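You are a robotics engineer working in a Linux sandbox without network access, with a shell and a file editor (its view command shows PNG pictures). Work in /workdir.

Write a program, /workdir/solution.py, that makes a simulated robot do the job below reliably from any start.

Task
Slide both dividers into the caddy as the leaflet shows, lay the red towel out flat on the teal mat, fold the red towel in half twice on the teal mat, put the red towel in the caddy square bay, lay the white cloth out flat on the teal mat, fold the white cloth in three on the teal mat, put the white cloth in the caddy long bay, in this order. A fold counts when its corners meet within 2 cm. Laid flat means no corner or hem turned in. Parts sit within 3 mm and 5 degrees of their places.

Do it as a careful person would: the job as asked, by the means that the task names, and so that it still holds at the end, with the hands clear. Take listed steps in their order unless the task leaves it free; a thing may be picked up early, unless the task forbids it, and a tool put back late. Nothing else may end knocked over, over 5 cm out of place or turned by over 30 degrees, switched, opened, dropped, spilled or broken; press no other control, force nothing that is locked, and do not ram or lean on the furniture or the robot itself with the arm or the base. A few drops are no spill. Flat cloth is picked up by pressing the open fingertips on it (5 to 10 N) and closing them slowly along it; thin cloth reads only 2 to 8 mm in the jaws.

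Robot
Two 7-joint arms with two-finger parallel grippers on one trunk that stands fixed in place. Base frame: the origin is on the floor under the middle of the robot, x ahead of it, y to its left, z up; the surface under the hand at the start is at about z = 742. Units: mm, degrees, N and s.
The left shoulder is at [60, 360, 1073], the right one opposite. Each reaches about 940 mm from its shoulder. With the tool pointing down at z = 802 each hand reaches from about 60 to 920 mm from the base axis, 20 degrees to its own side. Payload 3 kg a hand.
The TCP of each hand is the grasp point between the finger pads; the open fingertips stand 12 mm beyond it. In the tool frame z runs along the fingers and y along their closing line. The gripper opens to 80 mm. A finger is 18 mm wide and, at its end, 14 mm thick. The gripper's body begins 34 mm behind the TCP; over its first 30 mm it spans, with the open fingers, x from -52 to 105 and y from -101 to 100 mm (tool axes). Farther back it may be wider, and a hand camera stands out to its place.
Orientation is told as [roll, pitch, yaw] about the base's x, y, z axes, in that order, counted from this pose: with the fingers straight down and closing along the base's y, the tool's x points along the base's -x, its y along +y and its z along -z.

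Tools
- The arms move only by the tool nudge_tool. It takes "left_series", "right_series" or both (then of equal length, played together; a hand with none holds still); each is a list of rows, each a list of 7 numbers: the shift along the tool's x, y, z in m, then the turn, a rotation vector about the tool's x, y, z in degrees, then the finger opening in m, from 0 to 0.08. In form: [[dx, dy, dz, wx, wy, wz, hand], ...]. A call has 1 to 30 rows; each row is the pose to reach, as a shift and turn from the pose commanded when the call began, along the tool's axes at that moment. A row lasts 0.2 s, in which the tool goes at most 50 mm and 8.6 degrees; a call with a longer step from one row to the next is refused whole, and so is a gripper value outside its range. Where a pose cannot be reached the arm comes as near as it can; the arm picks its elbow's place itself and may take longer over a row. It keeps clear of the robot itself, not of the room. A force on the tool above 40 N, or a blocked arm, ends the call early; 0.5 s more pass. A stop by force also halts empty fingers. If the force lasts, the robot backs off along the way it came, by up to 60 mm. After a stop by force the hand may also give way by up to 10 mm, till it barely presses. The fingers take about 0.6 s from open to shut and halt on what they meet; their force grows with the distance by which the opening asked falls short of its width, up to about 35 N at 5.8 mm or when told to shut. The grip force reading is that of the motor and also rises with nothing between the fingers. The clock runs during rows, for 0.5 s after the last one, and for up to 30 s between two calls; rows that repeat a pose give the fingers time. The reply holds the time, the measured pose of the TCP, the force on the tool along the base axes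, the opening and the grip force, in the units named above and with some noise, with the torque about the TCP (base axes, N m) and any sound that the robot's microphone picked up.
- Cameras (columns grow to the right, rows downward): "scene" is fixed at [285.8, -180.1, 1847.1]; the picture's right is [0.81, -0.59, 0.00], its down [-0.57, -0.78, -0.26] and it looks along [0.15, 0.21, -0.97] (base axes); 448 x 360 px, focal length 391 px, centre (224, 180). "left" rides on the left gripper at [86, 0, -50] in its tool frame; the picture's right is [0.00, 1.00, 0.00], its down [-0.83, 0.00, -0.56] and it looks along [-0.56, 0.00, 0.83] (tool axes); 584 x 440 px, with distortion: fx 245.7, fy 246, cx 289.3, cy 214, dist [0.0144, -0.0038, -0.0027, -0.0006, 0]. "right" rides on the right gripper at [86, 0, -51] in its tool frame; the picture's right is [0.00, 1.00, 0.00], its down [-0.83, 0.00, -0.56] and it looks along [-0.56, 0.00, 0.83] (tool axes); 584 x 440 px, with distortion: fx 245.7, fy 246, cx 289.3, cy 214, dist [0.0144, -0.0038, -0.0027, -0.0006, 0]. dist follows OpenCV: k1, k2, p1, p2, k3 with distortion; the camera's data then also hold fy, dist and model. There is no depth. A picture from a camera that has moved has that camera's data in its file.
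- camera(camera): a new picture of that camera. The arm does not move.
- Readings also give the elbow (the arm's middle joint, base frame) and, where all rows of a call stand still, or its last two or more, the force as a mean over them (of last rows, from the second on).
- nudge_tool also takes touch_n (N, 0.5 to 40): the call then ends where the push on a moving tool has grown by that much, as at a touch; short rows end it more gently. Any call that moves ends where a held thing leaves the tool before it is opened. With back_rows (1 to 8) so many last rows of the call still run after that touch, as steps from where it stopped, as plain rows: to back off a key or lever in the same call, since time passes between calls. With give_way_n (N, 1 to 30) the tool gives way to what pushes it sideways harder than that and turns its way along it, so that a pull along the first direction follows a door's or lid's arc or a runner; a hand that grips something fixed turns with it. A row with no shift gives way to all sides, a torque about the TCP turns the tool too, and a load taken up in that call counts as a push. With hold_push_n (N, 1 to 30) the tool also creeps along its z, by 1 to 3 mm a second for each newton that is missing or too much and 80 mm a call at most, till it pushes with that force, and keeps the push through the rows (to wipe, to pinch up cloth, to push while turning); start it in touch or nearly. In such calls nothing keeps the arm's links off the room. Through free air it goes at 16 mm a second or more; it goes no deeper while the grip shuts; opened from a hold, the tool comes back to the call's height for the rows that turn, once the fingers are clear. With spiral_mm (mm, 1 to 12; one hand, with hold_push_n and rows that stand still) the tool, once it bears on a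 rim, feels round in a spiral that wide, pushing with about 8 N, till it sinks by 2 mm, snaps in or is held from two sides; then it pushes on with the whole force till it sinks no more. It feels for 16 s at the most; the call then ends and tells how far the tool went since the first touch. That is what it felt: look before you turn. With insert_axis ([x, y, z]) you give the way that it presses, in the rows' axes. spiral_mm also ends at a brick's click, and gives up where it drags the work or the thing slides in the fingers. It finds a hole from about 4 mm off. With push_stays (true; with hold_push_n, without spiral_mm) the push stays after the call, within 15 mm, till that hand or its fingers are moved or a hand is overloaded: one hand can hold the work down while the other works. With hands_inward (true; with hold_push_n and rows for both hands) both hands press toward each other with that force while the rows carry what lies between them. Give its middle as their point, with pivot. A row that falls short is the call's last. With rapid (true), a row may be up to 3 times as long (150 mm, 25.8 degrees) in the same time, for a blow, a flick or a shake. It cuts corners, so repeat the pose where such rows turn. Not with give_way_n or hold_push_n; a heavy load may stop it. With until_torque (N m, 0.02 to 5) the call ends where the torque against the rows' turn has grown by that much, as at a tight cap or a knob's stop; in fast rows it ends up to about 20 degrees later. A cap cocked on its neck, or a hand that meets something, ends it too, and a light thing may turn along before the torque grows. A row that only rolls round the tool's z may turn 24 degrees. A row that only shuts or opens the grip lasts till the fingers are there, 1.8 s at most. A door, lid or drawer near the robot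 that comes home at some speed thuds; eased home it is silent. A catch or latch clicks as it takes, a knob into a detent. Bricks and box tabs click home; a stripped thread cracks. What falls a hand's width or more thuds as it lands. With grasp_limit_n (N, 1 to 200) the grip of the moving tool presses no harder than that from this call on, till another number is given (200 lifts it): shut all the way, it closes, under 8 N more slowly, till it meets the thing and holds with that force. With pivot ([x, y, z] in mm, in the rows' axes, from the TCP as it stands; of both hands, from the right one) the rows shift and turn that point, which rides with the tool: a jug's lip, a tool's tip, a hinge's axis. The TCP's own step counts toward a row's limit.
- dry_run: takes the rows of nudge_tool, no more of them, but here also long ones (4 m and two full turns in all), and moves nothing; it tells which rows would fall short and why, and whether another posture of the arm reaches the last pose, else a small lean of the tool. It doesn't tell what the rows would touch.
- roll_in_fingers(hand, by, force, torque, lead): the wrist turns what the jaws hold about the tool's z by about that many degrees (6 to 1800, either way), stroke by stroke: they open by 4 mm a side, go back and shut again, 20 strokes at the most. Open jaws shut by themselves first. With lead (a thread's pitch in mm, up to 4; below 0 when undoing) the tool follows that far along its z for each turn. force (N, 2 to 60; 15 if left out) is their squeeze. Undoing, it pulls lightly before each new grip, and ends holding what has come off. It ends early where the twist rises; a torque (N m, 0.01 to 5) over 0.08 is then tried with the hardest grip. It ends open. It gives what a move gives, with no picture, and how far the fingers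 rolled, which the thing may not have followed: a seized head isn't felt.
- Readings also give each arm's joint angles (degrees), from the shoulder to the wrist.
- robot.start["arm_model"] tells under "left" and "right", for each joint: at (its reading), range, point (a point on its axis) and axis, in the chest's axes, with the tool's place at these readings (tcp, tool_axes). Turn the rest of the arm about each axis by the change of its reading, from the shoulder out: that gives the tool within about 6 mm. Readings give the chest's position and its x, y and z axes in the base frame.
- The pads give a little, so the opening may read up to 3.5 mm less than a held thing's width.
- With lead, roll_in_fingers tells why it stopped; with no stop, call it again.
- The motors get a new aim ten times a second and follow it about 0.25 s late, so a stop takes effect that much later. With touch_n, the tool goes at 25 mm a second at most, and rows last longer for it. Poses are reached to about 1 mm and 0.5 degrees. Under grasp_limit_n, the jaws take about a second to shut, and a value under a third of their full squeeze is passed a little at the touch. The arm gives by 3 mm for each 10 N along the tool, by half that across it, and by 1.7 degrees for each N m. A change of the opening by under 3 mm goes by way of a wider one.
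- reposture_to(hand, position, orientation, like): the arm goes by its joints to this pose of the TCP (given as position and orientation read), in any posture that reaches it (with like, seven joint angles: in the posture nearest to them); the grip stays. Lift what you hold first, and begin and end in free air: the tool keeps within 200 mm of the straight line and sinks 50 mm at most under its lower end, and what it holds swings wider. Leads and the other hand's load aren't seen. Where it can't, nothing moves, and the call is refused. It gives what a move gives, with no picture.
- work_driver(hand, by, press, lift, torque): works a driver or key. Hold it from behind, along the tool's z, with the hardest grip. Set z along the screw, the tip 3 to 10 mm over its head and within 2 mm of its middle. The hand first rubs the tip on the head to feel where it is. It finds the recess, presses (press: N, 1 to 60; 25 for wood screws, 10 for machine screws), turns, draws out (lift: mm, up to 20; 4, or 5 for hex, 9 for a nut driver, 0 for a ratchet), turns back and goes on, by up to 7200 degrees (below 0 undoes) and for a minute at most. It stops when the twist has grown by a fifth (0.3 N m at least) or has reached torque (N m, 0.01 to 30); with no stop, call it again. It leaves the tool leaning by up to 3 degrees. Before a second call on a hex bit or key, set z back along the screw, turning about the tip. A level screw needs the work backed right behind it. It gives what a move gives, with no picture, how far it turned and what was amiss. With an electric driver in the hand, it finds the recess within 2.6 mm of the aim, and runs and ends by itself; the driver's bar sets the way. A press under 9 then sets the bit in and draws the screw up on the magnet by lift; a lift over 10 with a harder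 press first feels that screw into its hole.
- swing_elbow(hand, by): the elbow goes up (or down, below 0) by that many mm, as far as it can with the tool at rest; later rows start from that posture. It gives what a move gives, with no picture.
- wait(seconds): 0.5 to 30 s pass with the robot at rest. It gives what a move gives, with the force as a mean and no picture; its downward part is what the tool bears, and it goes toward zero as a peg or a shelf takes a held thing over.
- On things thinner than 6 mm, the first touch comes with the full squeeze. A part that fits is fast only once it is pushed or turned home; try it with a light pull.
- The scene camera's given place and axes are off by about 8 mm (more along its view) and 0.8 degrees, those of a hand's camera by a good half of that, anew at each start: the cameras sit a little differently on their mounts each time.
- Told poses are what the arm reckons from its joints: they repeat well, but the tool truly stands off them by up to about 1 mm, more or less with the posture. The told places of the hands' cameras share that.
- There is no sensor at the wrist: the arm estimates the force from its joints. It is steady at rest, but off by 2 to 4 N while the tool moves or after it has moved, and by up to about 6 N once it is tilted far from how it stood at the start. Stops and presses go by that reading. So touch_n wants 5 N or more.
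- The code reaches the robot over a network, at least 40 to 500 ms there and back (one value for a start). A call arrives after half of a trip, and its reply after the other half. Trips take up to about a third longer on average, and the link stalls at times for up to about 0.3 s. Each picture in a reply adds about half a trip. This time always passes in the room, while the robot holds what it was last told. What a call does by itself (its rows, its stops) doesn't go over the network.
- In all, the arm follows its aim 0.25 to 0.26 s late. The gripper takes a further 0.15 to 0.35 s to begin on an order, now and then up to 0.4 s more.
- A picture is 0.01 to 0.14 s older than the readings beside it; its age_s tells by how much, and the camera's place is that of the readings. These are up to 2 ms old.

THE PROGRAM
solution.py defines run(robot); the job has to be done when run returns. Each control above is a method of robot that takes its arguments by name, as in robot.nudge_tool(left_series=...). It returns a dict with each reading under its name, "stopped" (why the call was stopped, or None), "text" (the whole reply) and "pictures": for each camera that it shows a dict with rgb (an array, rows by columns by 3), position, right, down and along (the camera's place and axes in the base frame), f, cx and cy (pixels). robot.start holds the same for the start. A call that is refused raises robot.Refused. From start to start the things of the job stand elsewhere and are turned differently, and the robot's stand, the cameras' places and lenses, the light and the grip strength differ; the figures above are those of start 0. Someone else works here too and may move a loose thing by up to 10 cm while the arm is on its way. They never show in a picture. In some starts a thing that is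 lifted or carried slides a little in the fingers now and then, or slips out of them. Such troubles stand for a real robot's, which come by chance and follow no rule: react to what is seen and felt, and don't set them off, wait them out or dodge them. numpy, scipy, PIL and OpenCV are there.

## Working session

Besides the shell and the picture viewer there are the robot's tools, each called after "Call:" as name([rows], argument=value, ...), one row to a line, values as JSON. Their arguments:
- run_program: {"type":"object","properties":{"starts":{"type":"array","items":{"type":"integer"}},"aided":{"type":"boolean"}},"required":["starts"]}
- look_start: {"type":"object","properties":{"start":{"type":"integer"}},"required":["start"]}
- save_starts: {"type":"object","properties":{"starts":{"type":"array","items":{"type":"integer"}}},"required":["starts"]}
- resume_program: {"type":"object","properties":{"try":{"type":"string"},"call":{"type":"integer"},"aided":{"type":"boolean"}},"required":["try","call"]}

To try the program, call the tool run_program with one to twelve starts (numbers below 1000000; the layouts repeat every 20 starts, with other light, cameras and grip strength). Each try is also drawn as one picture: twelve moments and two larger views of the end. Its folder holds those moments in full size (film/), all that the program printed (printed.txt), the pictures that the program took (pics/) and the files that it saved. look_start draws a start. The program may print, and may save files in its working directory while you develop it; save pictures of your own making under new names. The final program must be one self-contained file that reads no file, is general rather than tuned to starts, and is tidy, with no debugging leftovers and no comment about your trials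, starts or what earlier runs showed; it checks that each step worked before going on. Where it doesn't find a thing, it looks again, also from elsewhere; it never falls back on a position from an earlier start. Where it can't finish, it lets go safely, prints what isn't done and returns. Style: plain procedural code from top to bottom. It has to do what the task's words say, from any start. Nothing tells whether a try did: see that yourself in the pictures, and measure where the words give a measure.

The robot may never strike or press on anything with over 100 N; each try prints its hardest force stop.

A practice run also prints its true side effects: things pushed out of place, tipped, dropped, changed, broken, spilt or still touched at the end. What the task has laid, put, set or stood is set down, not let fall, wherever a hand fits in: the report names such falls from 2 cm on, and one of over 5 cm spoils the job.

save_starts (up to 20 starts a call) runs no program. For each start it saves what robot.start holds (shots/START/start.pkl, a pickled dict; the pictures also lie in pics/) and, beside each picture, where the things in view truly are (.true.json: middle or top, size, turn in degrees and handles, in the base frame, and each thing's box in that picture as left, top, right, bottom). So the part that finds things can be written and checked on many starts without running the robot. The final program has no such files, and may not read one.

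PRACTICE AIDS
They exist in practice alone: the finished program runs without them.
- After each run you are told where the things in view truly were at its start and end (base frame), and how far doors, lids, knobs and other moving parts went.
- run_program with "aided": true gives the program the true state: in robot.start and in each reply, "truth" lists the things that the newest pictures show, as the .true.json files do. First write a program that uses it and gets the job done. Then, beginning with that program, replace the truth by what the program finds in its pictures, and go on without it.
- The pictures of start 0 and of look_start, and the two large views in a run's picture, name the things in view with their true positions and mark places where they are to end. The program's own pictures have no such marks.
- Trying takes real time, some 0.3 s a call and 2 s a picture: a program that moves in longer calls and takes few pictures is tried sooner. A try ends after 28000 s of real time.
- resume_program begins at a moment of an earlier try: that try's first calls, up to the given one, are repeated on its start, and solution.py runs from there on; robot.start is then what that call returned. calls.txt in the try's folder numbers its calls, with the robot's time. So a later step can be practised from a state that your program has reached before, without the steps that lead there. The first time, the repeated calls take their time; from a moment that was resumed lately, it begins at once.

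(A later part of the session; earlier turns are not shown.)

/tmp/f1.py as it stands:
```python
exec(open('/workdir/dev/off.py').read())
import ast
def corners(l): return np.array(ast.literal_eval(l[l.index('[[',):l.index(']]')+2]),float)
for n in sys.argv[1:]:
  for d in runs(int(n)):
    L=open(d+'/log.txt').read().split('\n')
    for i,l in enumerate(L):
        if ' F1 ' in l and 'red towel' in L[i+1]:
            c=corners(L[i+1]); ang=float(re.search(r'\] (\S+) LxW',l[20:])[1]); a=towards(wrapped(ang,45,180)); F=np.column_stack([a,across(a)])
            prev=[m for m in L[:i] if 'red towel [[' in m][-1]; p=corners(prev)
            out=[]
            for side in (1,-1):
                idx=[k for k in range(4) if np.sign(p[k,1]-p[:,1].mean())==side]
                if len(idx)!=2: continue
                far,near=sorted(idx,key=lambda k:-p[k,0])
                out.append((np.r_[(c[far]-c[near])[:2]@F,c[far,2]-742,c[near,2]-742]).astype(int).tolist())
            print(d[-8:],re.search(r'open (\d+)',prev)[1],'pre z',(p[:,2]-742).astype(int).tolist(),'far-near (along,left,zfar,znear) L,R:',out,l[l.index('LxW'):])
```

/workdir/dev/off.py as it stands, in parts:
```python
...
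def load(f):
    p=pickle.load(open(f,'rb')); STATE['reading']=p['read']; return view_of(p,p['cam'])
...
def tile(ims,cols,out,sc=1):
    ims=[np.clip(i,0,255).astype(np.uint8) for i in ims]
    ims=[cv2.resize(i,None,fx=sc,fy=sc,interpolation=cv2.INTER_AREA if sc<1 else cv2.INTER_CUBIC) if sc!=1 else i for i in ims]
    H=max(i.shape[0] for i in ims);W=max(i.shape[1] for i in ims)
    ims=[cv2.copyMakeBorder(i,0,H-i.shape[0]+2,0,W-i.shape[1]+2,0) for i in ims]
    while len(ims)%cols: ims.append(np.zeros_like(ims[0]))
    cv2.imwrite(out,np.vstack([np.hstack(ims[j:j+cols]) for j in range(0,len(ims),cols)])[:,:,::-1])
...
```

```bash
cd /workdir; python3 dev/brief.py 31 | cut -c1-260 | grep -v "^  white" | head -90; ls runs/031_start14 | head -80 | tr '\n' ' '; cat dev/off.py
```

```text
0 
  red{margin:8,leans:(-18,-6),rims:(1.0,3.0),wide2:60.0,bite:(34,28,36,28),fall:0,stowh:24} [155x152g24a28 31%] LAY (2.8 3.2) [261x185g40a59 63%] LAY (2.0 2.4) [259x253g11a92 99%] SMOOTH [266x260g12a95 100%] j (1.8 3.2) 
   far-near [[0,-21],[0,4]] F1 268x127g22a43 miss [ 5 23] flat[ 4 21] G99.7 j j j j j (0.0 2.4) FAILED the fingers did not catch the cloth (3.6) 
2 
  red{margin:13,leans:(-18,-6),rims:(1.0,3.0),wide2:60.0,bite:(34,28,36,28),fall:1,stowh:24} [156x154g23a28 31%] LAY (2.5 3.6) [268x190g36a66 70%] LAY (2.9 3.2) [264x257g16a93 100%] j (2.9 2.9) 
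   far-near [[-25,25],[-21,3]] F1 278x142g25a52 miss [26 36] flat[22 36] G120.8 j j j j j (2.5 2.9) W116 W105 W106 W110 
   F2 150x139g18a27 max 65/64 [[23,-30,7],[-12,-63,12],[0,0,1],[19,-7,1]] top 777.0 (6.1) 
   END  max 53/51 [[42,-16,12],[7,-49,16],[0,0,3],[30,-3,3]] top 787.0 
   F1 265x96g14a33 L[84,-5,1] R[89,0,8] top 760.0 (12.6 1.8) 
   END  L[-88,-18,10] R[-130,-74,-20] top 804.0 at[ 479 -289]
3 
  red{margin:8,leans:(-14,0),rims:(3.0,8.0),wide2:60.0,bite:(34,28,36,28),fall:0,stowh:24} [158x154g23a28 31%] LAY (2.5 3.2) [264x181g31a58 62%] LAY (2.5 2.5) [264x253g12a91 98%] SMOOTH j [268x263g11a97 100%] j j (2.9 2.9) 
   far-near [[8,-1],[13,34]] F1 268x144g20a51 miss [12 37] flat[ 9 37] G111.4 j j j j j (0.0 3.6) FAILED the fingers did not catch the cloth (3.1) 
   F1 265x108g27a35 L[95,-19,0] R[58,0,41] top 784.0 (2.2 3.1) 
   END  L[-80,62,-61] R[53,-7,16] top 816.0 at[ 526 -332]
4 
  red{margin:13,leans:(-18,-6),rims:(3.0,8.0),wide2:60.0,bite:(34,28,36,36),fall:1,stowh:24} [155x153g23a28 31%] LAY j (2.5 3.5) [260x178g58a53 57%] LAY (2.5 2.5) [263x249g11a91 97%] SMOOTH [268x262g12a96 100%] j (2.5 2.5) 
   far-near [[-20,27],[-16,7]] F1 275x143g22a52 miss [18 34] flat[18 34] G114.7 j j j j j (11.2 3.0) 
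   F2 148x131g16a25 max 37/37 [[0,0,1],[1,8,12],[-31,20,2],[-7,27,1]] top 785.0 (3.5) 
   END  max 37/37 [[0,0,3],[21,7,9],[-10,18,4],[22,30,3]] top 776.0 
5 
  red{margin:8,leans:(-18,-6),rims:(1.0,3.0),wide2:60.0,bite:(34,28,36,36),fall:0,stowh:16} [157x154g23a28 31%] LAY (2.8 4.0) [260x190g46a61 65%] LAY (2.8 2.5) [262x252g16a91 98%] SMOOTH [263x262g13a95 100%] (2.5 2.5) 
   far-near [[-23,30],[-17,-1]] F1 278x143g25a52 miss [18 38] flat[18 38] G120.6 j j j (0.0 2.5) FAILED the fingers did not catch the cloth (3.2) 
   F1 270x100g17a35 L[90,-12,2] R[81,-8,18] top 761.0 (2.2 3.0) 
   END  L[-119,89,-22] R[6,2,37] top 807.0 at[ 532 -323]
6 
  red{margin:13,leans:(-14,0),rims:(1.0,3.0),wide2:60.0,bite:(34,28,36,36),fall:1,stowh:16} [158x154g24a29 31%] LAY (2.7 3.3) [274x190g25a67 71%] LAY (2.1 2.4) [261x255g9a93 97%] j (2.4 2.7) 
   far-near [[-12,31],[-13,7]] F1 270x147g22a54 miss [16 37] flat[16 34] G124.9 j j j j j (2.4 1.8) 
   F2 147x142g19a27 max 46/46 [[0,0,1],[-35,9,20],[-37,27,2],[-32,24,1]] top 773.0 (3.9) 
   END  max 51/51 [[0,0,3],[-22,25,23],[-22,46,3],[-23,27,3]] top 775.0 
   F1 267x98g15a33 L[86,6,14] R[77,13,3] top 760.0 (10.8 3.6) 
   END  L[-91,78,-2] R[9,24,22] top 807.0 at[ 526 -328]
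9 
  red{margin:8,leans:(-18,-6),rims:(3.0,8.0),wide2:46.0,bite:(34,28,36,28),fall:0,stowh:16} [156x153g23a28 31%] LAY (2.9 3.6) [262x183g50a58 61%] LAY (2.2 2.5) [261x256g10a93 98%] (2.5 2.8) 
   far-near [[-21,31],[-18,7]] F1 276x142g23a52 miss [21 40] flat[20 38] G113.4 j j j j (0.0 2.2) FAILED the fingers did not catch the cloth (2.6) 
   F1 265x99g21a34 L[90,-12,3] R[75,-4,15] top 759.0 (2.1 11.6) 
   END  L[-125,-19,2] R[-71,-184,-31] top 806.0 at[ 464 -320]
10 
  red{margin:13,leans:(-18,-6),rims:(3.0,8.0),wide2:46.0,bite:(34,28,36,28),fall:1,stowh:16} [156x152g23a28 31%] LAY (2.5 3.1) [258x190g17a66 69%] LAY (2.5 2.7) [261x248g9a90 93%] SMOOTH [265x261g10a96 100%] j (2.7 2.5) 
   far-near [[-12,27],[-9,17]] F1 271x147g17a54 miss [21 31] flat[20 31] G120.1 j j (2.3 2.7) 
   F2 151x133g13a27 max 36/35 [[0,0,1],[-25,-10,3],[-26,24,7],[-17,19,1]] top 769.0 (4.4) 
   END  max 44/43 [[0,0,3],[-19,8,26],[-19,39,12],[-27,33,5]] top 768.0 
   F1 264x91g15a32 L[80,-7,1] R[71,-2,21] top 767.0 (11.8 2.9) 
   END  L[-64,66,-38] R[28,7,24] top 802.0 at[ 530 -335]
11 
  red{margin:8,leans:(-14,0),rims:(1.0,3.0),wide2:46.0,bite:(34,28,36,28),fall:0,stowh:24} [157x153g24a28 31%] LAY (2.6 3.6) [263x182g56a56 60%] LAY (3.0 2.6) [261x247g21a88 95%] SMOOTH [265x260g11a95 100%] j j (2.6 3.6) 
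   far-near [[-21,26],[-17,-3]] F1 272x142g30a51 miss [18 34] flat[18 34] G121.5 j j (0.0 2.0) FAILED the fingers did not catch the cloth (2.3) 
   F1 266x99g20a34 L[87,-10,2] R[78,-1,20] top 763.0 (2.0 2.6) 
   END  L[-35,50,-63] R[83,8,17] top 808.0 at[ 525 -356]
12 
  red{margin:13,leans:(-18,-6),rims:(1.0,3.0),wide2:46.0,bite:(34,28,36,36),fall:1,stowh:24} [155x153g23a28 31%] LAY (2.6 3.5) [263x184g66a54 58%] LAY (2.7 2.6) [262x247g10a90 97%] SMOOTH [268x260g13a96 100%] j j (2.4 2.9) 
   far-near [[-12,27],[-15,11]] F1 268x145g20a53 miss [19 30] flat[19 30] G128.2 j j j (2.2 2.2) W128 W117 W117 W123 
   F2 154x130g19a25 max 58/58 [[0,0,1],[-37,1,2],[-27,51,3],[-24,47,1]] top 781.0 (4.0) 
   END  max 49/49 [[0,0,3],[-2,17,14],[-5,46,6],[-7,49,3]] top 769.0 
14 
  red{margin:8,leans:(-18,-6),rims:(3.0,8.0),wide2:46.0,bite:(34,28,36,36),fall:0,stowh:24} [156x153g22a28 31%] LAY (2.8 11.0) [264x181g27a62 66%] LAY (2.8 2.8) [261x248g10a90 96%] SMOOTH [265x260g12a96 100%] (2.8 2.6) 
   far-near [[4,0],[1,15]] F1 268x135g17a48 miss [ 5 16] flat[ 4 16] G105.9 j j j (3.2 2.2) W110 W107 
   F2 142x134g17a24 max 39/39 [[21,-13,5],[0,0,1],[2,21,1],[6,14,1]] top 775.0 (4.0) 
   END  max 22/18 [[0,0,3],[-10,-2,19],[-15,9,16],[-18,-1,3]] top 772.0 
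   F1 267x98g15a34 L[83,-9,0] R[94,-3,10] top 760.0 (12.0 2.4) 
   END  L[-114,-23,-17] R[-28,-184,-24] top 803.0 at[ 460 -318]
16 STOP:row 2 (left hand): the held thing left the tool; the commanded p 
  red{margin:13,leans:(-14,0),rims:(3.0,8.0),wide2:46.0,bite:(34,28,36,36),fall:1,stowh:24} [156x152g22a28 31%] LAY (3.0 3.3) [252x179g53a49 52%] LAY (2.6 2.2) [259x253g20a90 97%] SMOOTH [259x258g13a93 100%] j j (2.6 2.6) 
   far-near [[-18,27],[-26,6]] F1 270x142g20a51 miss [31 33] flat[27 33] G110.2 j j (0.0 2.2) FAILED the fingers did not catch the cloth (2.6) 
   F1 260x101g20a34 L[94,-15,8] R[85,-3,21] top 764.0 (1.9 8.9) 
   END  L[-133,-15,11] R[-105,-175,-29] top 825.0 at[ 470 -308]
calls.txt film film.png log.txt pics printed.txt solution.py t_0279_l0.pkl t_0279_r0.pkl t_0286_l2.pkl t_0286_r2.pkl t_0316_l0.pkl t_0325_l1.pkl t_0522_l0.pkl t_0522_r0.pkl t_0526_l1.pkl t_0526_r1.pkl t_0543_l2.pkl t_0543_r2.pkl v001.pkl v002.pkl v003.pkl v004.pkl v005.pkl v006.pkl v007.pkl v008.pkl v009.pkl v010.pkl v011.pkl v012.pkl v013.pkl v014.pkl v015.pkl v016.pkl v017.pkl v018.pkl v019.pkl v020.pkl # offline helpers
import glob,pickle,sys,os
os.chdir('/workdir')
for f in sorted(glob.glob('dev/p[0-9][0-9]_*.py')): exec(open(f).read())
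STATE.update(balance={h:np.ones(3,np.float32) for h in HANDS}, mount={h:np.zeros(6) for h in HANDS})
np.set_printoptions(precision=2,suppress=True,linewidth=200)
def load(f):
    p=pickle.load(open(f,'rb')); STATE['reading']=p['read']; return view_of(p,p['cam'])
def runs(n): return [d for d in sorted(glob.glob(f'runs/{n:03d}_*'),key=lambda d:int(d.split('start')[1]))]
def tile(ims,cols,out,sc=1):
    ims=[np.clip(i,0,255).astype(np.uint8) for i in ims]
    ims=[cv2.resize(i,None,fx=sc,fy=sc,interpolation=cv2.INTER_AREA if sc<1 else cv2.INTER_CUBIC) if sc!=1 else i for i in ims]
    H=max(i.shape[0] for i in ims);W=max(i.shape[1] for i in ims)
    ims=[cv2.copyMakeBorder(i,0,H-i.shape[0]+2,0,W-i.shape[1]+2,0) for i in ims]
    while len(ims)%cols: ims.append(np.zeros_like(ims[0]))
    cv2.imwrite(out,np.vstack([np.hstack(ims[j:j+cols]) for j in range(0,len(ims),cols)])[:,:,::-1])
def log(*a): print(*[np.round(x, 1).tolist() if isinstance(x, (np.ndarray, float, np.floating)) else x for x in a])
def show(*a): pass
def tshow(*a): pass
def loadv(d,n):
    p=pickle.load(open(f'{d}/v{n:03d}.pkl','rb')); STATE.update(p['state']); STATE['reading']=p['read']
    v=view_of(p,p['cam']); v['truth']={t['name']:t for t in p['truth'] or []}; v['caller']=p['caller']; return v
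def calls(d): return [(int(l.split()[2]),l.split()[3:]) for l in open(d+'/log.txt') if l.split()[1:2]==['look']]
```

```bash
cd /workdir; python3 /tmp/f1.py 27 30 31 | cut -c1-170; grep -n -A14 "F1" runs/031_start14/log.txt | head -40 | cut -c1-260
```

```text
7_start0 100 pre z [11, 1, 9, 1] far-near (along,left,zfar,znear) L,R: [[-5, -4, 2, 14], [0, 0, 1, 4]] LxW 266.4 133.6 gap 11.6 area% 47.8
7_start2 99 pre z [1, 3, 13, 1] far-near (along,left,zfar,znear) L,R: [[4, 6, 4, 5], [0, -2, 7, 25]] LxW 267.8 137.2 gap 18.5 area% 49.1
7_start3 99 pre z [19, 15, 6, 1] far-near (along,left,zfar,znear) L,R: [[-7, 6, 10, 22], [-3, 8, 3, 17]] LxW 267.0 135.5 gap 15.8 area% 48.8
7_start4 100 pre z [10, 1, 9, 1] far-near (along,left,zfar,znear) L,R: [[-11, 1, 6, 14], [-4, -2, 1, 7]] LxW 270.7 133.9 gap 12.5 area% 49.0
7_start5 99 pre z [18, 14, 6, 1] far-near (along,left,zfar,znear) L,R: [[-7, 11, 2, 20], [-1, 5, 2, 16]] LxW 266.4 132.9 gap 14.3 area% 48.3
7_start6 98 pre z [17, 15, 1, 1] far-near (along,left,zfar,znear) L,R: [[0, -26, 3, 15], [0, 3, 3, 19]] LxW 269.3 124.5 gap 17.9 area% 44.8
7_start9 100 pre z [12, 1, 9, 1] far-near (along,left,zfar,znear) L,R: [[-10, 0, 4, 14], [-7, 1, 1, 5]] LxW 271.8 134.9 gap 13.2 area% 49.2
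_start10 98 pre z [1, 1, 7, 1] far-near (along,left,zfar,znear) L,R: [[9, 3, 8, 6], [0, -6, 5, 7]] LxW 266.0 135.4 gap 10.5 area% 48.5
_start11 100 pre z [1, 1, 1, 11] far-near (along,left,zfar,znear) L,R: [[4, 9, 3, 13], [-2, -7, 2, 2]] LxW 265.0 135.8 gap 13.0 area% 48.5
_start12 100 pre z [13, 2, 3, 1] far-near (along,left,zfar,znear) L,R: [[-2, 0, 11, 14], [-1, -4, 4, 10]] LxW 266.4 131.6 gap 10.2 area% 48.0
_start14 100 pre z [1, 1, 13, 15] far-near (along,left,zfar,znear) L,R: [[10, 19, 1, 17], [-7, 2, 2, 15]] LxW 263.7 136.1 gap 15.2 area% 48.0
_start16 100 pre z [1, 5, 13, 4] far-near (along,left,zfar,znear) L,R: [[1, 8, 8, 7], [2, 0, 11, 32]] LxW 266.4 134.9 gap 22.6 area% 47.5
0_start0 100 pre z [11, 14, 2, 1] far-near (along,left,zfar,znear) L,R: [[-4, 0, 4, 12], [2, 1, 3, 15]] LxW 269.4 130.6 gap 11.1 area% 47.9
0_start2 100 pre z [3, 16, 6, 1] far-near (along,left,zfar,znear) L,R: [[-2, -32, 1, 2], [4, 0, 1, 14]] LxW 270.9 128.9 gap 11.9 area% 47.7
0_start3 100 pre z [9, 2, 9, 1] far-near (along,left,zfar,znear) L,R: [[-7, 0, 6, 14], [0, -2, 1, 9]] LxW 269.2 134.3 gap 10.3 area% 49.1
0_start4 100 pre z [17, 9, 7, 13] far-near (along,left,zfar,znear) L,R: [[-42, -53, 1, 9], [1, -5, 1, 6]] LxW 267.0 128.6 gap 20.4 area% 46.3
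0_start5 100 pre z [14, 13, 8, 1] far-near (along,left,zfar,znear) L,R: [[-6, -2, 9, 16], [-12, 10, 1, 18]] LxW 268.5 135.1 gap 13.1 area% 48.6
0_start6 100 pre z [10, 1, 7, 1] far-near (along,left,zfar,znear) L,R: [[-9, -3, 8, 14], [-4, -2, 1, 3]] LxW 269.5 133.8 gap 13.2 area% 48.6
_start10 100 pre z [15, 1, 10, 1] far-near (along,left,zfar,znear) L,R: [[-5, 0, 3, 15], [-4, 2, 1, 6]] LxW 266.7 134.9 gap 23.3 area% 46.0
_start11 100 pre z [14, 1, 2, 1] far-near (along,left,zfar,znear) L,R: [[-8, 0, 10, 15], [-5, -1, 1, 2]] LxW 267.5 132.6 gap 13.1 area% 48.6
_start12 100 pre z [15, 1, 8, 1] far-near (along,left,zfar,znear) L,R: [[-9, -6, 3, 14], [-1, -2, 1, 3]] LxW 267.9 134.4 gap 13.7 area% 47.8
_start14 100 pre z [3, 1, 1, 1] far-near (along,left,zfar,znear) L,R: [[-2, -7, 4, 9], [-1, -1, 1, 2]] LxW 266.2 136.1 gap 12.5 area% 48.4
_start16 100 pre z [3, 1, 1, 1] far-near (along,left,zfar,znear) L,R: [[-8, -11, 2, 5], [-1, -1, 1, 2]] LxW 262.7 128.9 gap 10.6 area% 46.3
1_start0 100 pre z [12, 1, 1, 1] far-near (along,left,zfar,znear) L,R: [[0, -21, 1, 11], [0, 4, 1, 4]] LxW 268.3 127.2 gap 22.0 area% 42.8
1_start2 100 pre z [12, 14, 10, 1] far-near (along,left,zfar,znear) L,R: [[-25, 25, 13, 12], [-21, 3, 3, 16]] LxW 278.3 142.5 gap 24.8 area% 52.3
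1_start3 100 pre z [11, 1, 9, 1] far-near (along,left,zfar,znear) L,R: [[8, -1, 8, 16], [13, 34, 3, 1]] LxW 267.9 144.2 gap 20.3 area% 51.2
1_start4 100 pre z [10, 1, 2, 1] far-near (along,left,zfar,znear) L,R: [[-20, 27, 11, 10], [-16, 7, 8, 6]] LxW 274.8 142.6 gap 22.4 area% 52.1
1_start5 100 pre z [20, 1, 8, 1] far-near (along,left,zfar,znear) L,R: [[-23, 30, 12, 15], [-17, -1, 3, 7]] LxW 278.1 143.0 gap 25.3 area% 52.2
1_start6 97 pre z [19, 15, 2, 8] far-near (along,left,zfar,znear) L,R: [[-12, 31, 2, 17], [-13, 7, 10, 15]] LxW 270.4 147.0 gap 21.5 area% 53.5
1_start9 98 pre z [13, 1, 9, 3] far-near (along,left,zfar,znear) L,R: [[-21, 31, 1, 13], [-18, 7, 1, 5]] LxW 275.9 141.7 gap 23.2 area% 51.6
_start10 100 pre z [11, 1, 3, 1] far-near (along,left,zfar,znear) L,R: [[-12, 27, 11, 12], [-9, 17, 10, 3]] LxW 271.0 146.6 gap 16.8 area% 53.9
_start11 100 pre z [1, 1, 2, 4] far-near (along,left,zfar,znear) L,R: [[-21, 26, 2, 1], [-17, -3, 4, 5]] LxW 272.1 141.9 gap 29.5 area% 51.0
_start12 100 pre z [9, 1, 3, 1] far-near (along,left,zfar,znear) L,R: [[-12, 27, 11, 11], [-15, 11, 6, 6]] LxW 267.6 145.4 gap 20.0 area% 52.7
_start14 100 pre z [12, 1, 2, 1] far-near (along,left,zfar,znear) L,R: [[4, 0, 12, 15], [1, 15, 8, 4]] LxW 267.6 135.2 gap 16.8 area% 47.9
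_start16 100 pre z [13, 12, 10, 1] far-near (along,left,zfar,znear) L,R: [[-18, 27, 13, 14], [-26, 6, 1, 17]] LxW 269.8 141.7 gap 20.5 area% 50.9
59:[254|478] CLOTH 9 F1 [509.1, 46.8] 46.0 LxW 267.6 135.2 gap 16.8 area% 47.9
60-[254|478]  red towel [[560, 176, 757], [394, -15, 746], [384, -3, 750], [563, 179, 754]] open 53.0 top 758.0
61-[254|478] GRIPS [467.6, 89.0] [542.2, 13.8] 105.9
62-[257|480] swung left [-12, -4, 48, 157, 28, 11, -34] 
63-[260|482] swung right [33, 24, -2, 110, 8, 47, -112] 
64-[267|495] JOLT l: [467.6, 88.4, 758.8] [0.0, -18.1, -43.6] F[-1.2, -2.1, 2.2] w41.0 g0.1 r: [542.8, 13.8, 757.4] [-0.2, -5.9, 138.2] F[0.0, -1.6, 0.9] w40.0 g0.2 stopped in row 7 (left hand): the force on the tool passed its limit at 40 N (the readings are 
65-[269|502] JOLT l: [467.9, 88.8, 758.3] [-0.1, -17.8, -43.6] F[-2.8, -2.9, 1.8] w35.8 g0.1 r: [542.9, 14.2, 757.4] [0.0, -6.0, 138.2] F[-0.9, -1.4, 1.9] w36.6 g0.1 stopped in row 8 (left hand): the force on the tool passed its limit at 40 N (the readings are
66-[274|519] JOLT l: [467.6, 88.7, 758.3] [0.0, -17.9, -43.4] F[0.0, -3.3, 1.9] w3.2 g25.7 r: [543.0, 14.3, 757.8] [-0.1, -5.9, 138.3] F[-0.5, -0.4, 0.5] w3.0 g5.6 stopped in row 16 (left hand): the force on the tool passed its limit at 40 N (the readings are 
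67-[280|543] pinched l: [467.8, 88.3, 757.7] [0.0, -17.9, -43.4] F[-0.7, -2.0, 4.2] w3.2 g25.3 r: [542.6, 14.0, 757.4] [-0.3, -5.7, 138.2] F[-2.5, -2.7, 9.5] w2.2 g24.9 
68-[280|546] hang red towel [[547, 160, 758], [402, -5, 746], [389, 13, 753], [544, 171, 752]] open 45.0 top 776.0
69-[282|552] raised 3.2 2.2 face
70-[286|570] WALL 110 [415, 108, 893] [-64, 22, 88, 155, -22, 16, -45]
71-[286|573] hang red towel [[441, 95, 779], [410, 87, 769], [401, 103, 767], [435, 109, 768]] open 12.0 top 896.0
72-[297|602] swung right [-7, -28, -10, 155, -6, 52, -42] 
73-[298|603] WALL 107 [566, 132, 890] [-40, 31, 60, 130, -20, 29, -57]
--
136:[506|1075] CLOTH 19 F1 [442.0, 56.1] 90.0 LxW 267.2 98.0 gap 14.9 area% 33.6
137-[506|1075]  white cloth [[398, 192, 743], [395, -68, 743], [489, -71, 753], [481, 183, 743]] open 37.0 top 760.0
138-[509|1078] swung left [17, 1, 7, 144, 2, 37, -67] 
139-[512|1081] swung right [56, 11, -20, 131, 9, 41, -61] 
140-[522|1106] pinched l: [444.7, 168.0, 756.1] [-6.2, -0.1, -89.8] F[5.8, 1.1, 9.0] w12.2 g24.0 r: [453.9, -54.0, 756.6] [6.2, -0.1, 89.8] F[6.1, 1.4, 7.8] w2.6 g5.2 
141-[522|1109] hang white cloth [[388, 190, 743], [390, -66, 743], [453, -67, 744], [449, 182, 743]] open 29.0 top 763.0
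142-[524|1115] raised 12.0 2.4 edge
143-[527|1127] hang white cloth [[381, 188, 743], [390, -65, 743], [419, -70, 863], [423, 181, 863]] open 32.0 top 879.0
144-[543|1202] stow l: [398.9, -362.9, 777.5] [-11.3, 0.1, 0.2] F[-1.6, -2.6, -0.2] w11.4 g21.7 r: [621.2, -365.6, 776.9] [-9.8, 0.1, 179.8] F[-0.8, -1.1, 0.0] w2.4 g4.9 
145-[543|1202] hanging 46.0
146-[557|1243] swung left [-8, -28, -9, 155, -5, 52, -43] 
147-[562|1247] swung right [-2, 12, 0, 115, 0, 71, -1] 
148-[564|1250] look 20 right look_down run
149-[564|1250] CLOTH 20 END [510.0, -382.0]
150-[564|1250]  white cloth [[365, -243, 763], [453, -322, 794], [637, -351, 770], [388, -357, 746]] open 45.0 top 803.0
```

```bash
cd /workdir; cat > /tmp/cl.py <<'E'
exec(open('/workdir/dev/off.py').read())
ims=[]
for f in ['runs/031_start14/t_0279_l0.pkl','runs/031_start14/t_0279_r0.pkl','runs/031_start14/t_0286_l2.pkl','runs/031_start14/t_0286_r2.pkl','runs/031_start14/t_0325_l1.pkl','runs/031_start14/t_0526_l1.pkl']:
    im=np.array(pickle.load(open(f,'rb'))['rgb']).astype(np.float32); ims.append(255*(im/255)**0.7)
tile(ims,3,'v/a.png',0.9)
E
python3 /tmp/cl.py; python3 dev/brief.py 27 | grep -A2 "F1 2[56].x\(9\|10\|8\)" | cut -c1-200
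```

```text
   F1 262x93g16a30 L[69,-7,13] R[64,-1,20] top 770.0 G219.2 (3.6 2.8) 
   END  L[69,-3,11] R[74,4,27] top 772.0 at[ 501 -373]
2 
--
   F1 264x101g15a35 L[66,-14,2] R[68,0,8] top 760.0 G223.4 (3.2 5.0) 
   END  L[76,-8,1] R[62,3,23] top 774.0 at[ 506 -370]
3 
--
   F1 265x100g21a34 L[74,-2,3] R[75,4,13] top 759.0 G222.5 (3.1 2.7) 
   END  L[76,-7,0] R[61,-1,20] top 773.0 at[ 508 -375]
4 STOP:row 21 (left hand): the held thing left the tool; the commanded  
--
   F1 262x98g23a32 L[-72,2,-7] R[-51,-3,-9] top 766.0 G222.2 (3.0 2.5) 
   END  L[92,4,-36] R[60,-7,-40] top 786.0 at[ 503 -389]
5 
--
   F1 261x94g13a33 L[70,-11,2] R[80,2,18] top 764.0 G217.9 (3.0 3.0) 
   END  L[-98,-7,15] R[-97,0,4] top 781.0 at[ 510 -387]
6 STOP:row 8 (left hand): the force on the tool passed its limit at 40  
--
   F1 262x104g19a35 L[68,-8,2] R[65,-2,1] top 760.0 G220.1 (11.7 2.7) 
   END  L[-134,103,9] R[-54,7,4] top 805.0 at[ 542 -353]
9 
--
   F1 265x101g16a35 L[68,-7,1] R[63,-5,0] top 758.0 G225.1 (11.6 3.1) 
   END  L[62,0,1] R[53,-2,3] top 761.0 at[ 509 -359]
10 STOP:row 9 (left hand): the force on the tool passed its limit at 40  
--
   F1 268x96g27a32 L[50,-18,1] R[79,-5,3] top 767.0 G-3.47 FAILED there is no room for both hands on the edge
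14 
  red{flip:1,drop:24,tilt:10,foldh:24,fall:1,over:0,stow:-1,stowh:24,insets:(10,6)} [155x153g22a28 31%] LAY (2.8 10.0) [262x189g31a59 64%] LAY (2.4 2.6) [260x260g18a94 100%] j (2.8 2.8) 
--
   F1 260x102g18a34 L[69,-6,1] R[72,0,0] top 760.0 G222.2 (12.0 2.0) 
   END  L[-54,40,14] R[-94,-15,-9] top 783.0 at[ 522 -403]
16 
--
   F1 262x98g18a33 L[64,-5,1] R[81,-1,0] top 761.0 G220.8 (3.3 2.2) 
   END  L[-64,-23,-7] R[-96,-76,-8] top 826.0 at[ 482 -357]
```

View /workdir/v/a.png

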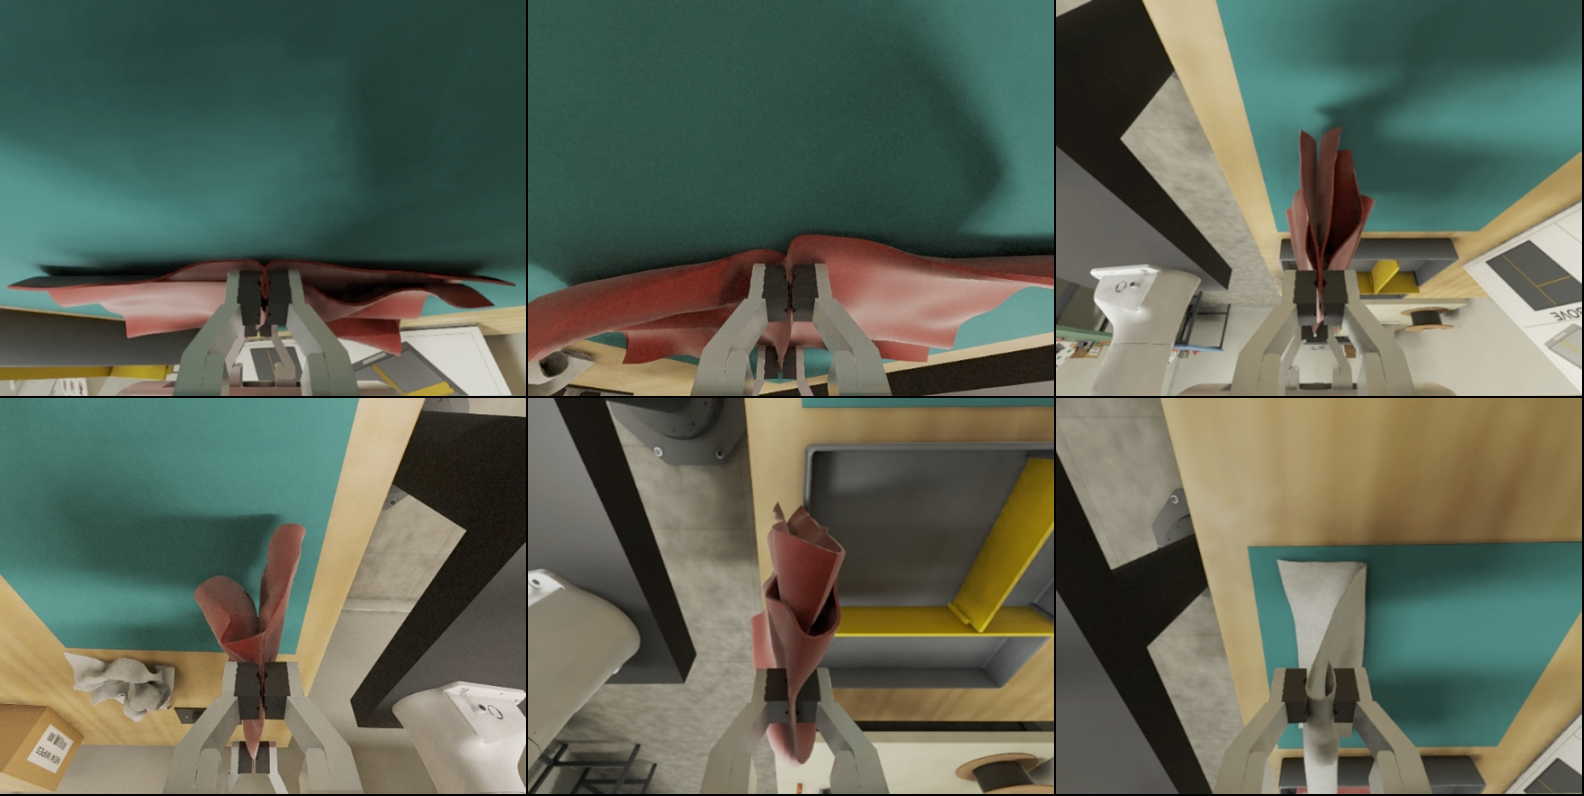

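```bash
cd /workdir; for s in 3 4 12 2; do echo == $s; awk '/VAR white/{f=1} f' runs/031_start$s/log.txt | grep -v "look\|hang" | sed -n '4,24p' | cut -c1-175; done
```

```text
== 3
[334|630]  white cloth [[575, 381, 741], [575, 240, 741], [705, 211, 741], [681, 391, 741]] open 36.0 top 792.0
[334|630] sides [175.4, 163.0, 103.4, 147.6] 22578.0
[334|630] FETCH [634.7, 283.3] [-145.8, -35.3] left
[337|632] swung left [-13, 19, 21, 120, -10, 41, -67] 
[352|674] pinched l: [636.4, 283.3, 754.9] [0.6, -0.5, -82.6] F[1.6, -1.4, 9.3] w6.7 g14.1 
[354|681] raised 2.7 face
[367|709] CLOTH 14  [505.0, 262.9] 70.7 LxW 186.8 182.0 gap 43.0 area% 37.2
[367|709]  white cloth [[483, 371, 741], [438, 204, 741], [574, 179, 743], [579, 338, 741]] open 41.0 top 779.0
[367|709] sides [156.2, 174.5, 102.4, 186.7] 25150.4
[367|709] LAY [542.7, 321.8] [538.5, 194.8] -1.6 1.4 True
[371|712] swung left [-22, 10, 26, 133, -7, 39, -82] 
[381|733] pinched l: [544.9, 321.7, 753.5] [-2.1, -0.2, -91.9] F[1.2, -2.5, 8.9] w2.2 g20.0 
[383|738] raised 2.2 edge
[384|743] WALL 112 [542, 327, 765] [-39, 33, 35, 137, -5, 17, -95]
[388|751] swung right [54, 43, -12, 79, 11, 60, -49] 
[389|754] WALL 112 [542, 327, 765] [-39, 33, 35, 137, -5, 17, -95]
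[390|759] WALL 112 [542, 327, 765] [-39, 33, 35, 137, -5, 17, -95]
[392|764] WALL 112 [542, 327, 765] [-39, 33, 35, 137, -5, 17, -95]
[397|779] WALL 112 [542, 327, 765] [-39, 33, 35, 137, -5, 17, -95]
[398|781] WALL 112 [542, 327, 765] [-39, 33, 35, 137, -5, 17, -95]
[398|781] pinched r: [540.4, 195.1, 755.5] [1.9, -0.5, 88.6] F[3.9, -0.1, 8.7] w1.8 g17.8 
== 4
[394|766] CLOTH 13  [639.2, 306.0] 79.3 LxW 176.6 167.4 gap 50.1 area% 32.6
[394|766]  white cloth [[575, 381, 741], [576, 241, 741], [705, 212, 741], [681, 391, 741]] open 36.0 top 792.0
[394|766] sides [173.3, 161.9, 102.4, 144.3] 22051.1
[394|766] FETCH [635.7, 283.7] [-145.4, -36.7] left
[398|769] swung left [-13, 19, 21, 120, -10, 41, -67] 
[415|819] pinched l: [636.1, 283.6, 755.2] [0.2, -0.6, -81.6] F[-0.5, -1.3, 8.8] w2.5 g9.5 
[417|827] raised 2.2 face
[431|852] CLOTH 15  [495.3, 275.3] 10.1 LxW 184.1 182.0 gap 41.2 area% 37.0
[431|852]  white cloth [[499, 371, 741], [473, 221, 744], [600, 216, 741], [577, 345, 741]] open 41.0 top 780.0
[431|852] sides [127.8, 140.5, 172.1, 133.5] 25018.8
[431|852] LAY [540.7, 326.4] [558.2, 218.2] 10.6 3.6 False
[435|856] swung left [-10, 3, 8, 142, 0, 34, -80] 
[438|859] swung right [50, 39, -7, 87, 21, 47, -69] 
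[445|867] elbow! left 77.4 77.4 [-29, 25, 28, 138, -32, 22, -52]
[454|901] pinched l: [541.3, 326.4, 754.7] [-0.2, 0.1, -79.8] F[-0.5, 0.1, 9.0] w2.0 g26.6 r: [558.5, 221.2, 756.6] [-0.6, -13.3, 100.7] F[1.2, 0.7, 8.3] w2.8 g26.9 
[456|908] raised 2.0 2.5 face
[461|926] WALL 154 [441, 283, 956] [-110, 31, 119, 153, -38, 50, -42]
[462|931] elbow! left 147.5 77.5 [-129, 21, 139, 154, -22, 44, -54]
[464|937] WALL 120 [418, 224, 990] [-121, 26, 142, 153, -22, 51, -47]
[465|940] elbow! left 90.3 63.9 [-131, 24, 151, 153, -16, 50, -52]
[467|945] WALL 130 [396, 165, 1014] [-116, 27, 147, 150, -19, 55, -44]
== 12
[361|759] CLOTH 13  [637.7, 306.6] 79.3 LxW 176.1 166.3 gap 50.0 area% 32.4
[361|759]  white cloth [[575, 381, 741], [577, 242, 741], [705, 211, 741], [681, 391, 741]] open 36.0 top 792.0
[361|759] sides [173.3, 159.9, 102.5, 144.6] 21891.8
[361|759] FETCH [633.7, 284.0] [-145.3, -37.1] left
[365|762] swung left [-13, 19, 21, 121, -10, 41, -67] 
[382|811] pinched l: [635.1, 284.0, 753.4] [-0.2, -0.5, -81.7] F[-2.4, 0.2, 12.2] w2.9 g4.1 
[383|817] raised 2.6 face
[395|843] CLOTH 15  [495.1, 273.3] 14.0 LxW 189.5 177.7 gap 41.5 area% 37.3
[395|843]  white cloth [[498, 369, 741], [481, 223, 742], [608, 220, 741], [578, 343, 741]] open 41.0 top 778.0
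[395|843] sides [124.1, 168.1, 182.9, 111.7] 25215.8
[395|843] LAY [540.2, 321.2] [565.8, 220.7] 14.5 3.5 False
[398|847] swung left [-14, 2, 12, 143, 1, 33, -78] 
[402|850] swung right [44, 41, -1, 84, 17, 48, -71] 
[407|856] elbow! left 74.4 74.4 [-27, 25, 26, 138, -30, 20, -49]
[419|906] pinched l: [541.0, 320.2, 753.3] [-0.2, -1.0, -75.4] F[-1.7, 1.3, 13.5] w1.9 g30.8 r: [566.0, 223.8, 755.9] [-0.2, -13.8, 104.7] F[-2.7, 2.1, 9.1] w2.9 g31.7 
[421|912] raised 1.9 2.7 face
[425|929] WALL 152 [440, 278, 954] [-109, 30, 119, 153, -37, 50, -39]
[426|933] elbow! left 146.2 77.7 [-128, 21, 138, 154, -22, 44, -50]
[427|938] WALL 121 [417, 222, 988] [-121, 26, 142, 153, -22, 51, -46]
[428|942] elbow! left 90.3 63.9 [-131, 24, 151, 154, -16, 49, -50]
[430|948] WALL 132 [393, 166, 1013] [-115, 27, 146, 151, -20, 55, -43]
== 2
[338|699] CLOTH 12  [638.7, 306.3] 79.4 LxW 176.3 166.5 gap 50.1 area% 32.4
[338|699]  white cloth [[575, 381, 741], [577, 242, 741], [705, 212, 741], [681, 391, 741]] open 36.0 top 792.0
[338|699] sides [173.9, 161.2, 102.5, 144.1] 21877.6
[338|699] FETCH [634.8, 283.6] [-145.3, -37.2] left
[342|702] swung left [-12, 19, 20, 120, -10, 41, -67] 
[358|748] pinched l: [636.3, 283.0, 754.9] [0.2, 0.0, -81.7] F[-2.3, -1.0, 9.2] w6.8 g7.4 
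[359|754] raised 2.2 face
[372|785] CLOTH 14  [505.3, 279.1] -79.2 LxW 188.1 159.3 gap 40.9 area% 32.4
[372|785]  white cloth [[457, 368, 741], [482, 217, 741], [601, 205, 741], [554, 358, 741]] open 36.0 top 782.0
[372|785] sides [156.6, 140.3, 96.1, 171.5] 21930.4
[372|785] LAY [523.5, 331.2] [563.0, 211.2] 16.7 2.3 True
[376|788] swung left [0, 6, 2, 138, 1, 37, -71] 
[387|809] pinched l: [524.7, 330.7, 753.7] [-2.5, 0.2, -73.5] F[0.5, 1.3, 8.5] w2.2 g4.8 
[388|815] raised 2.2 edge
[394|830] swung right [45, 54, 0, 57, 1, 69, -62] 
[406|866] pinched r: [564.0, 213.4, 754.8] [2.0, -0.1, 106.8] F[2.6, 4.4, 8.7] w1.8 g24.6 
[407|871] raised 1.8 edge
[417|906] gap 218.1
[435|942] swung right [-27, -28, 10, 155, 6, 52, -52] 
[439|946] swung left [14, 20, 16, 92, 4, 84, 28] 
[440|949] CLOTH 15  [526.3, 62.6] 87.9 LxW 264.0 262.4 gap 15.4 area% 95.1
```

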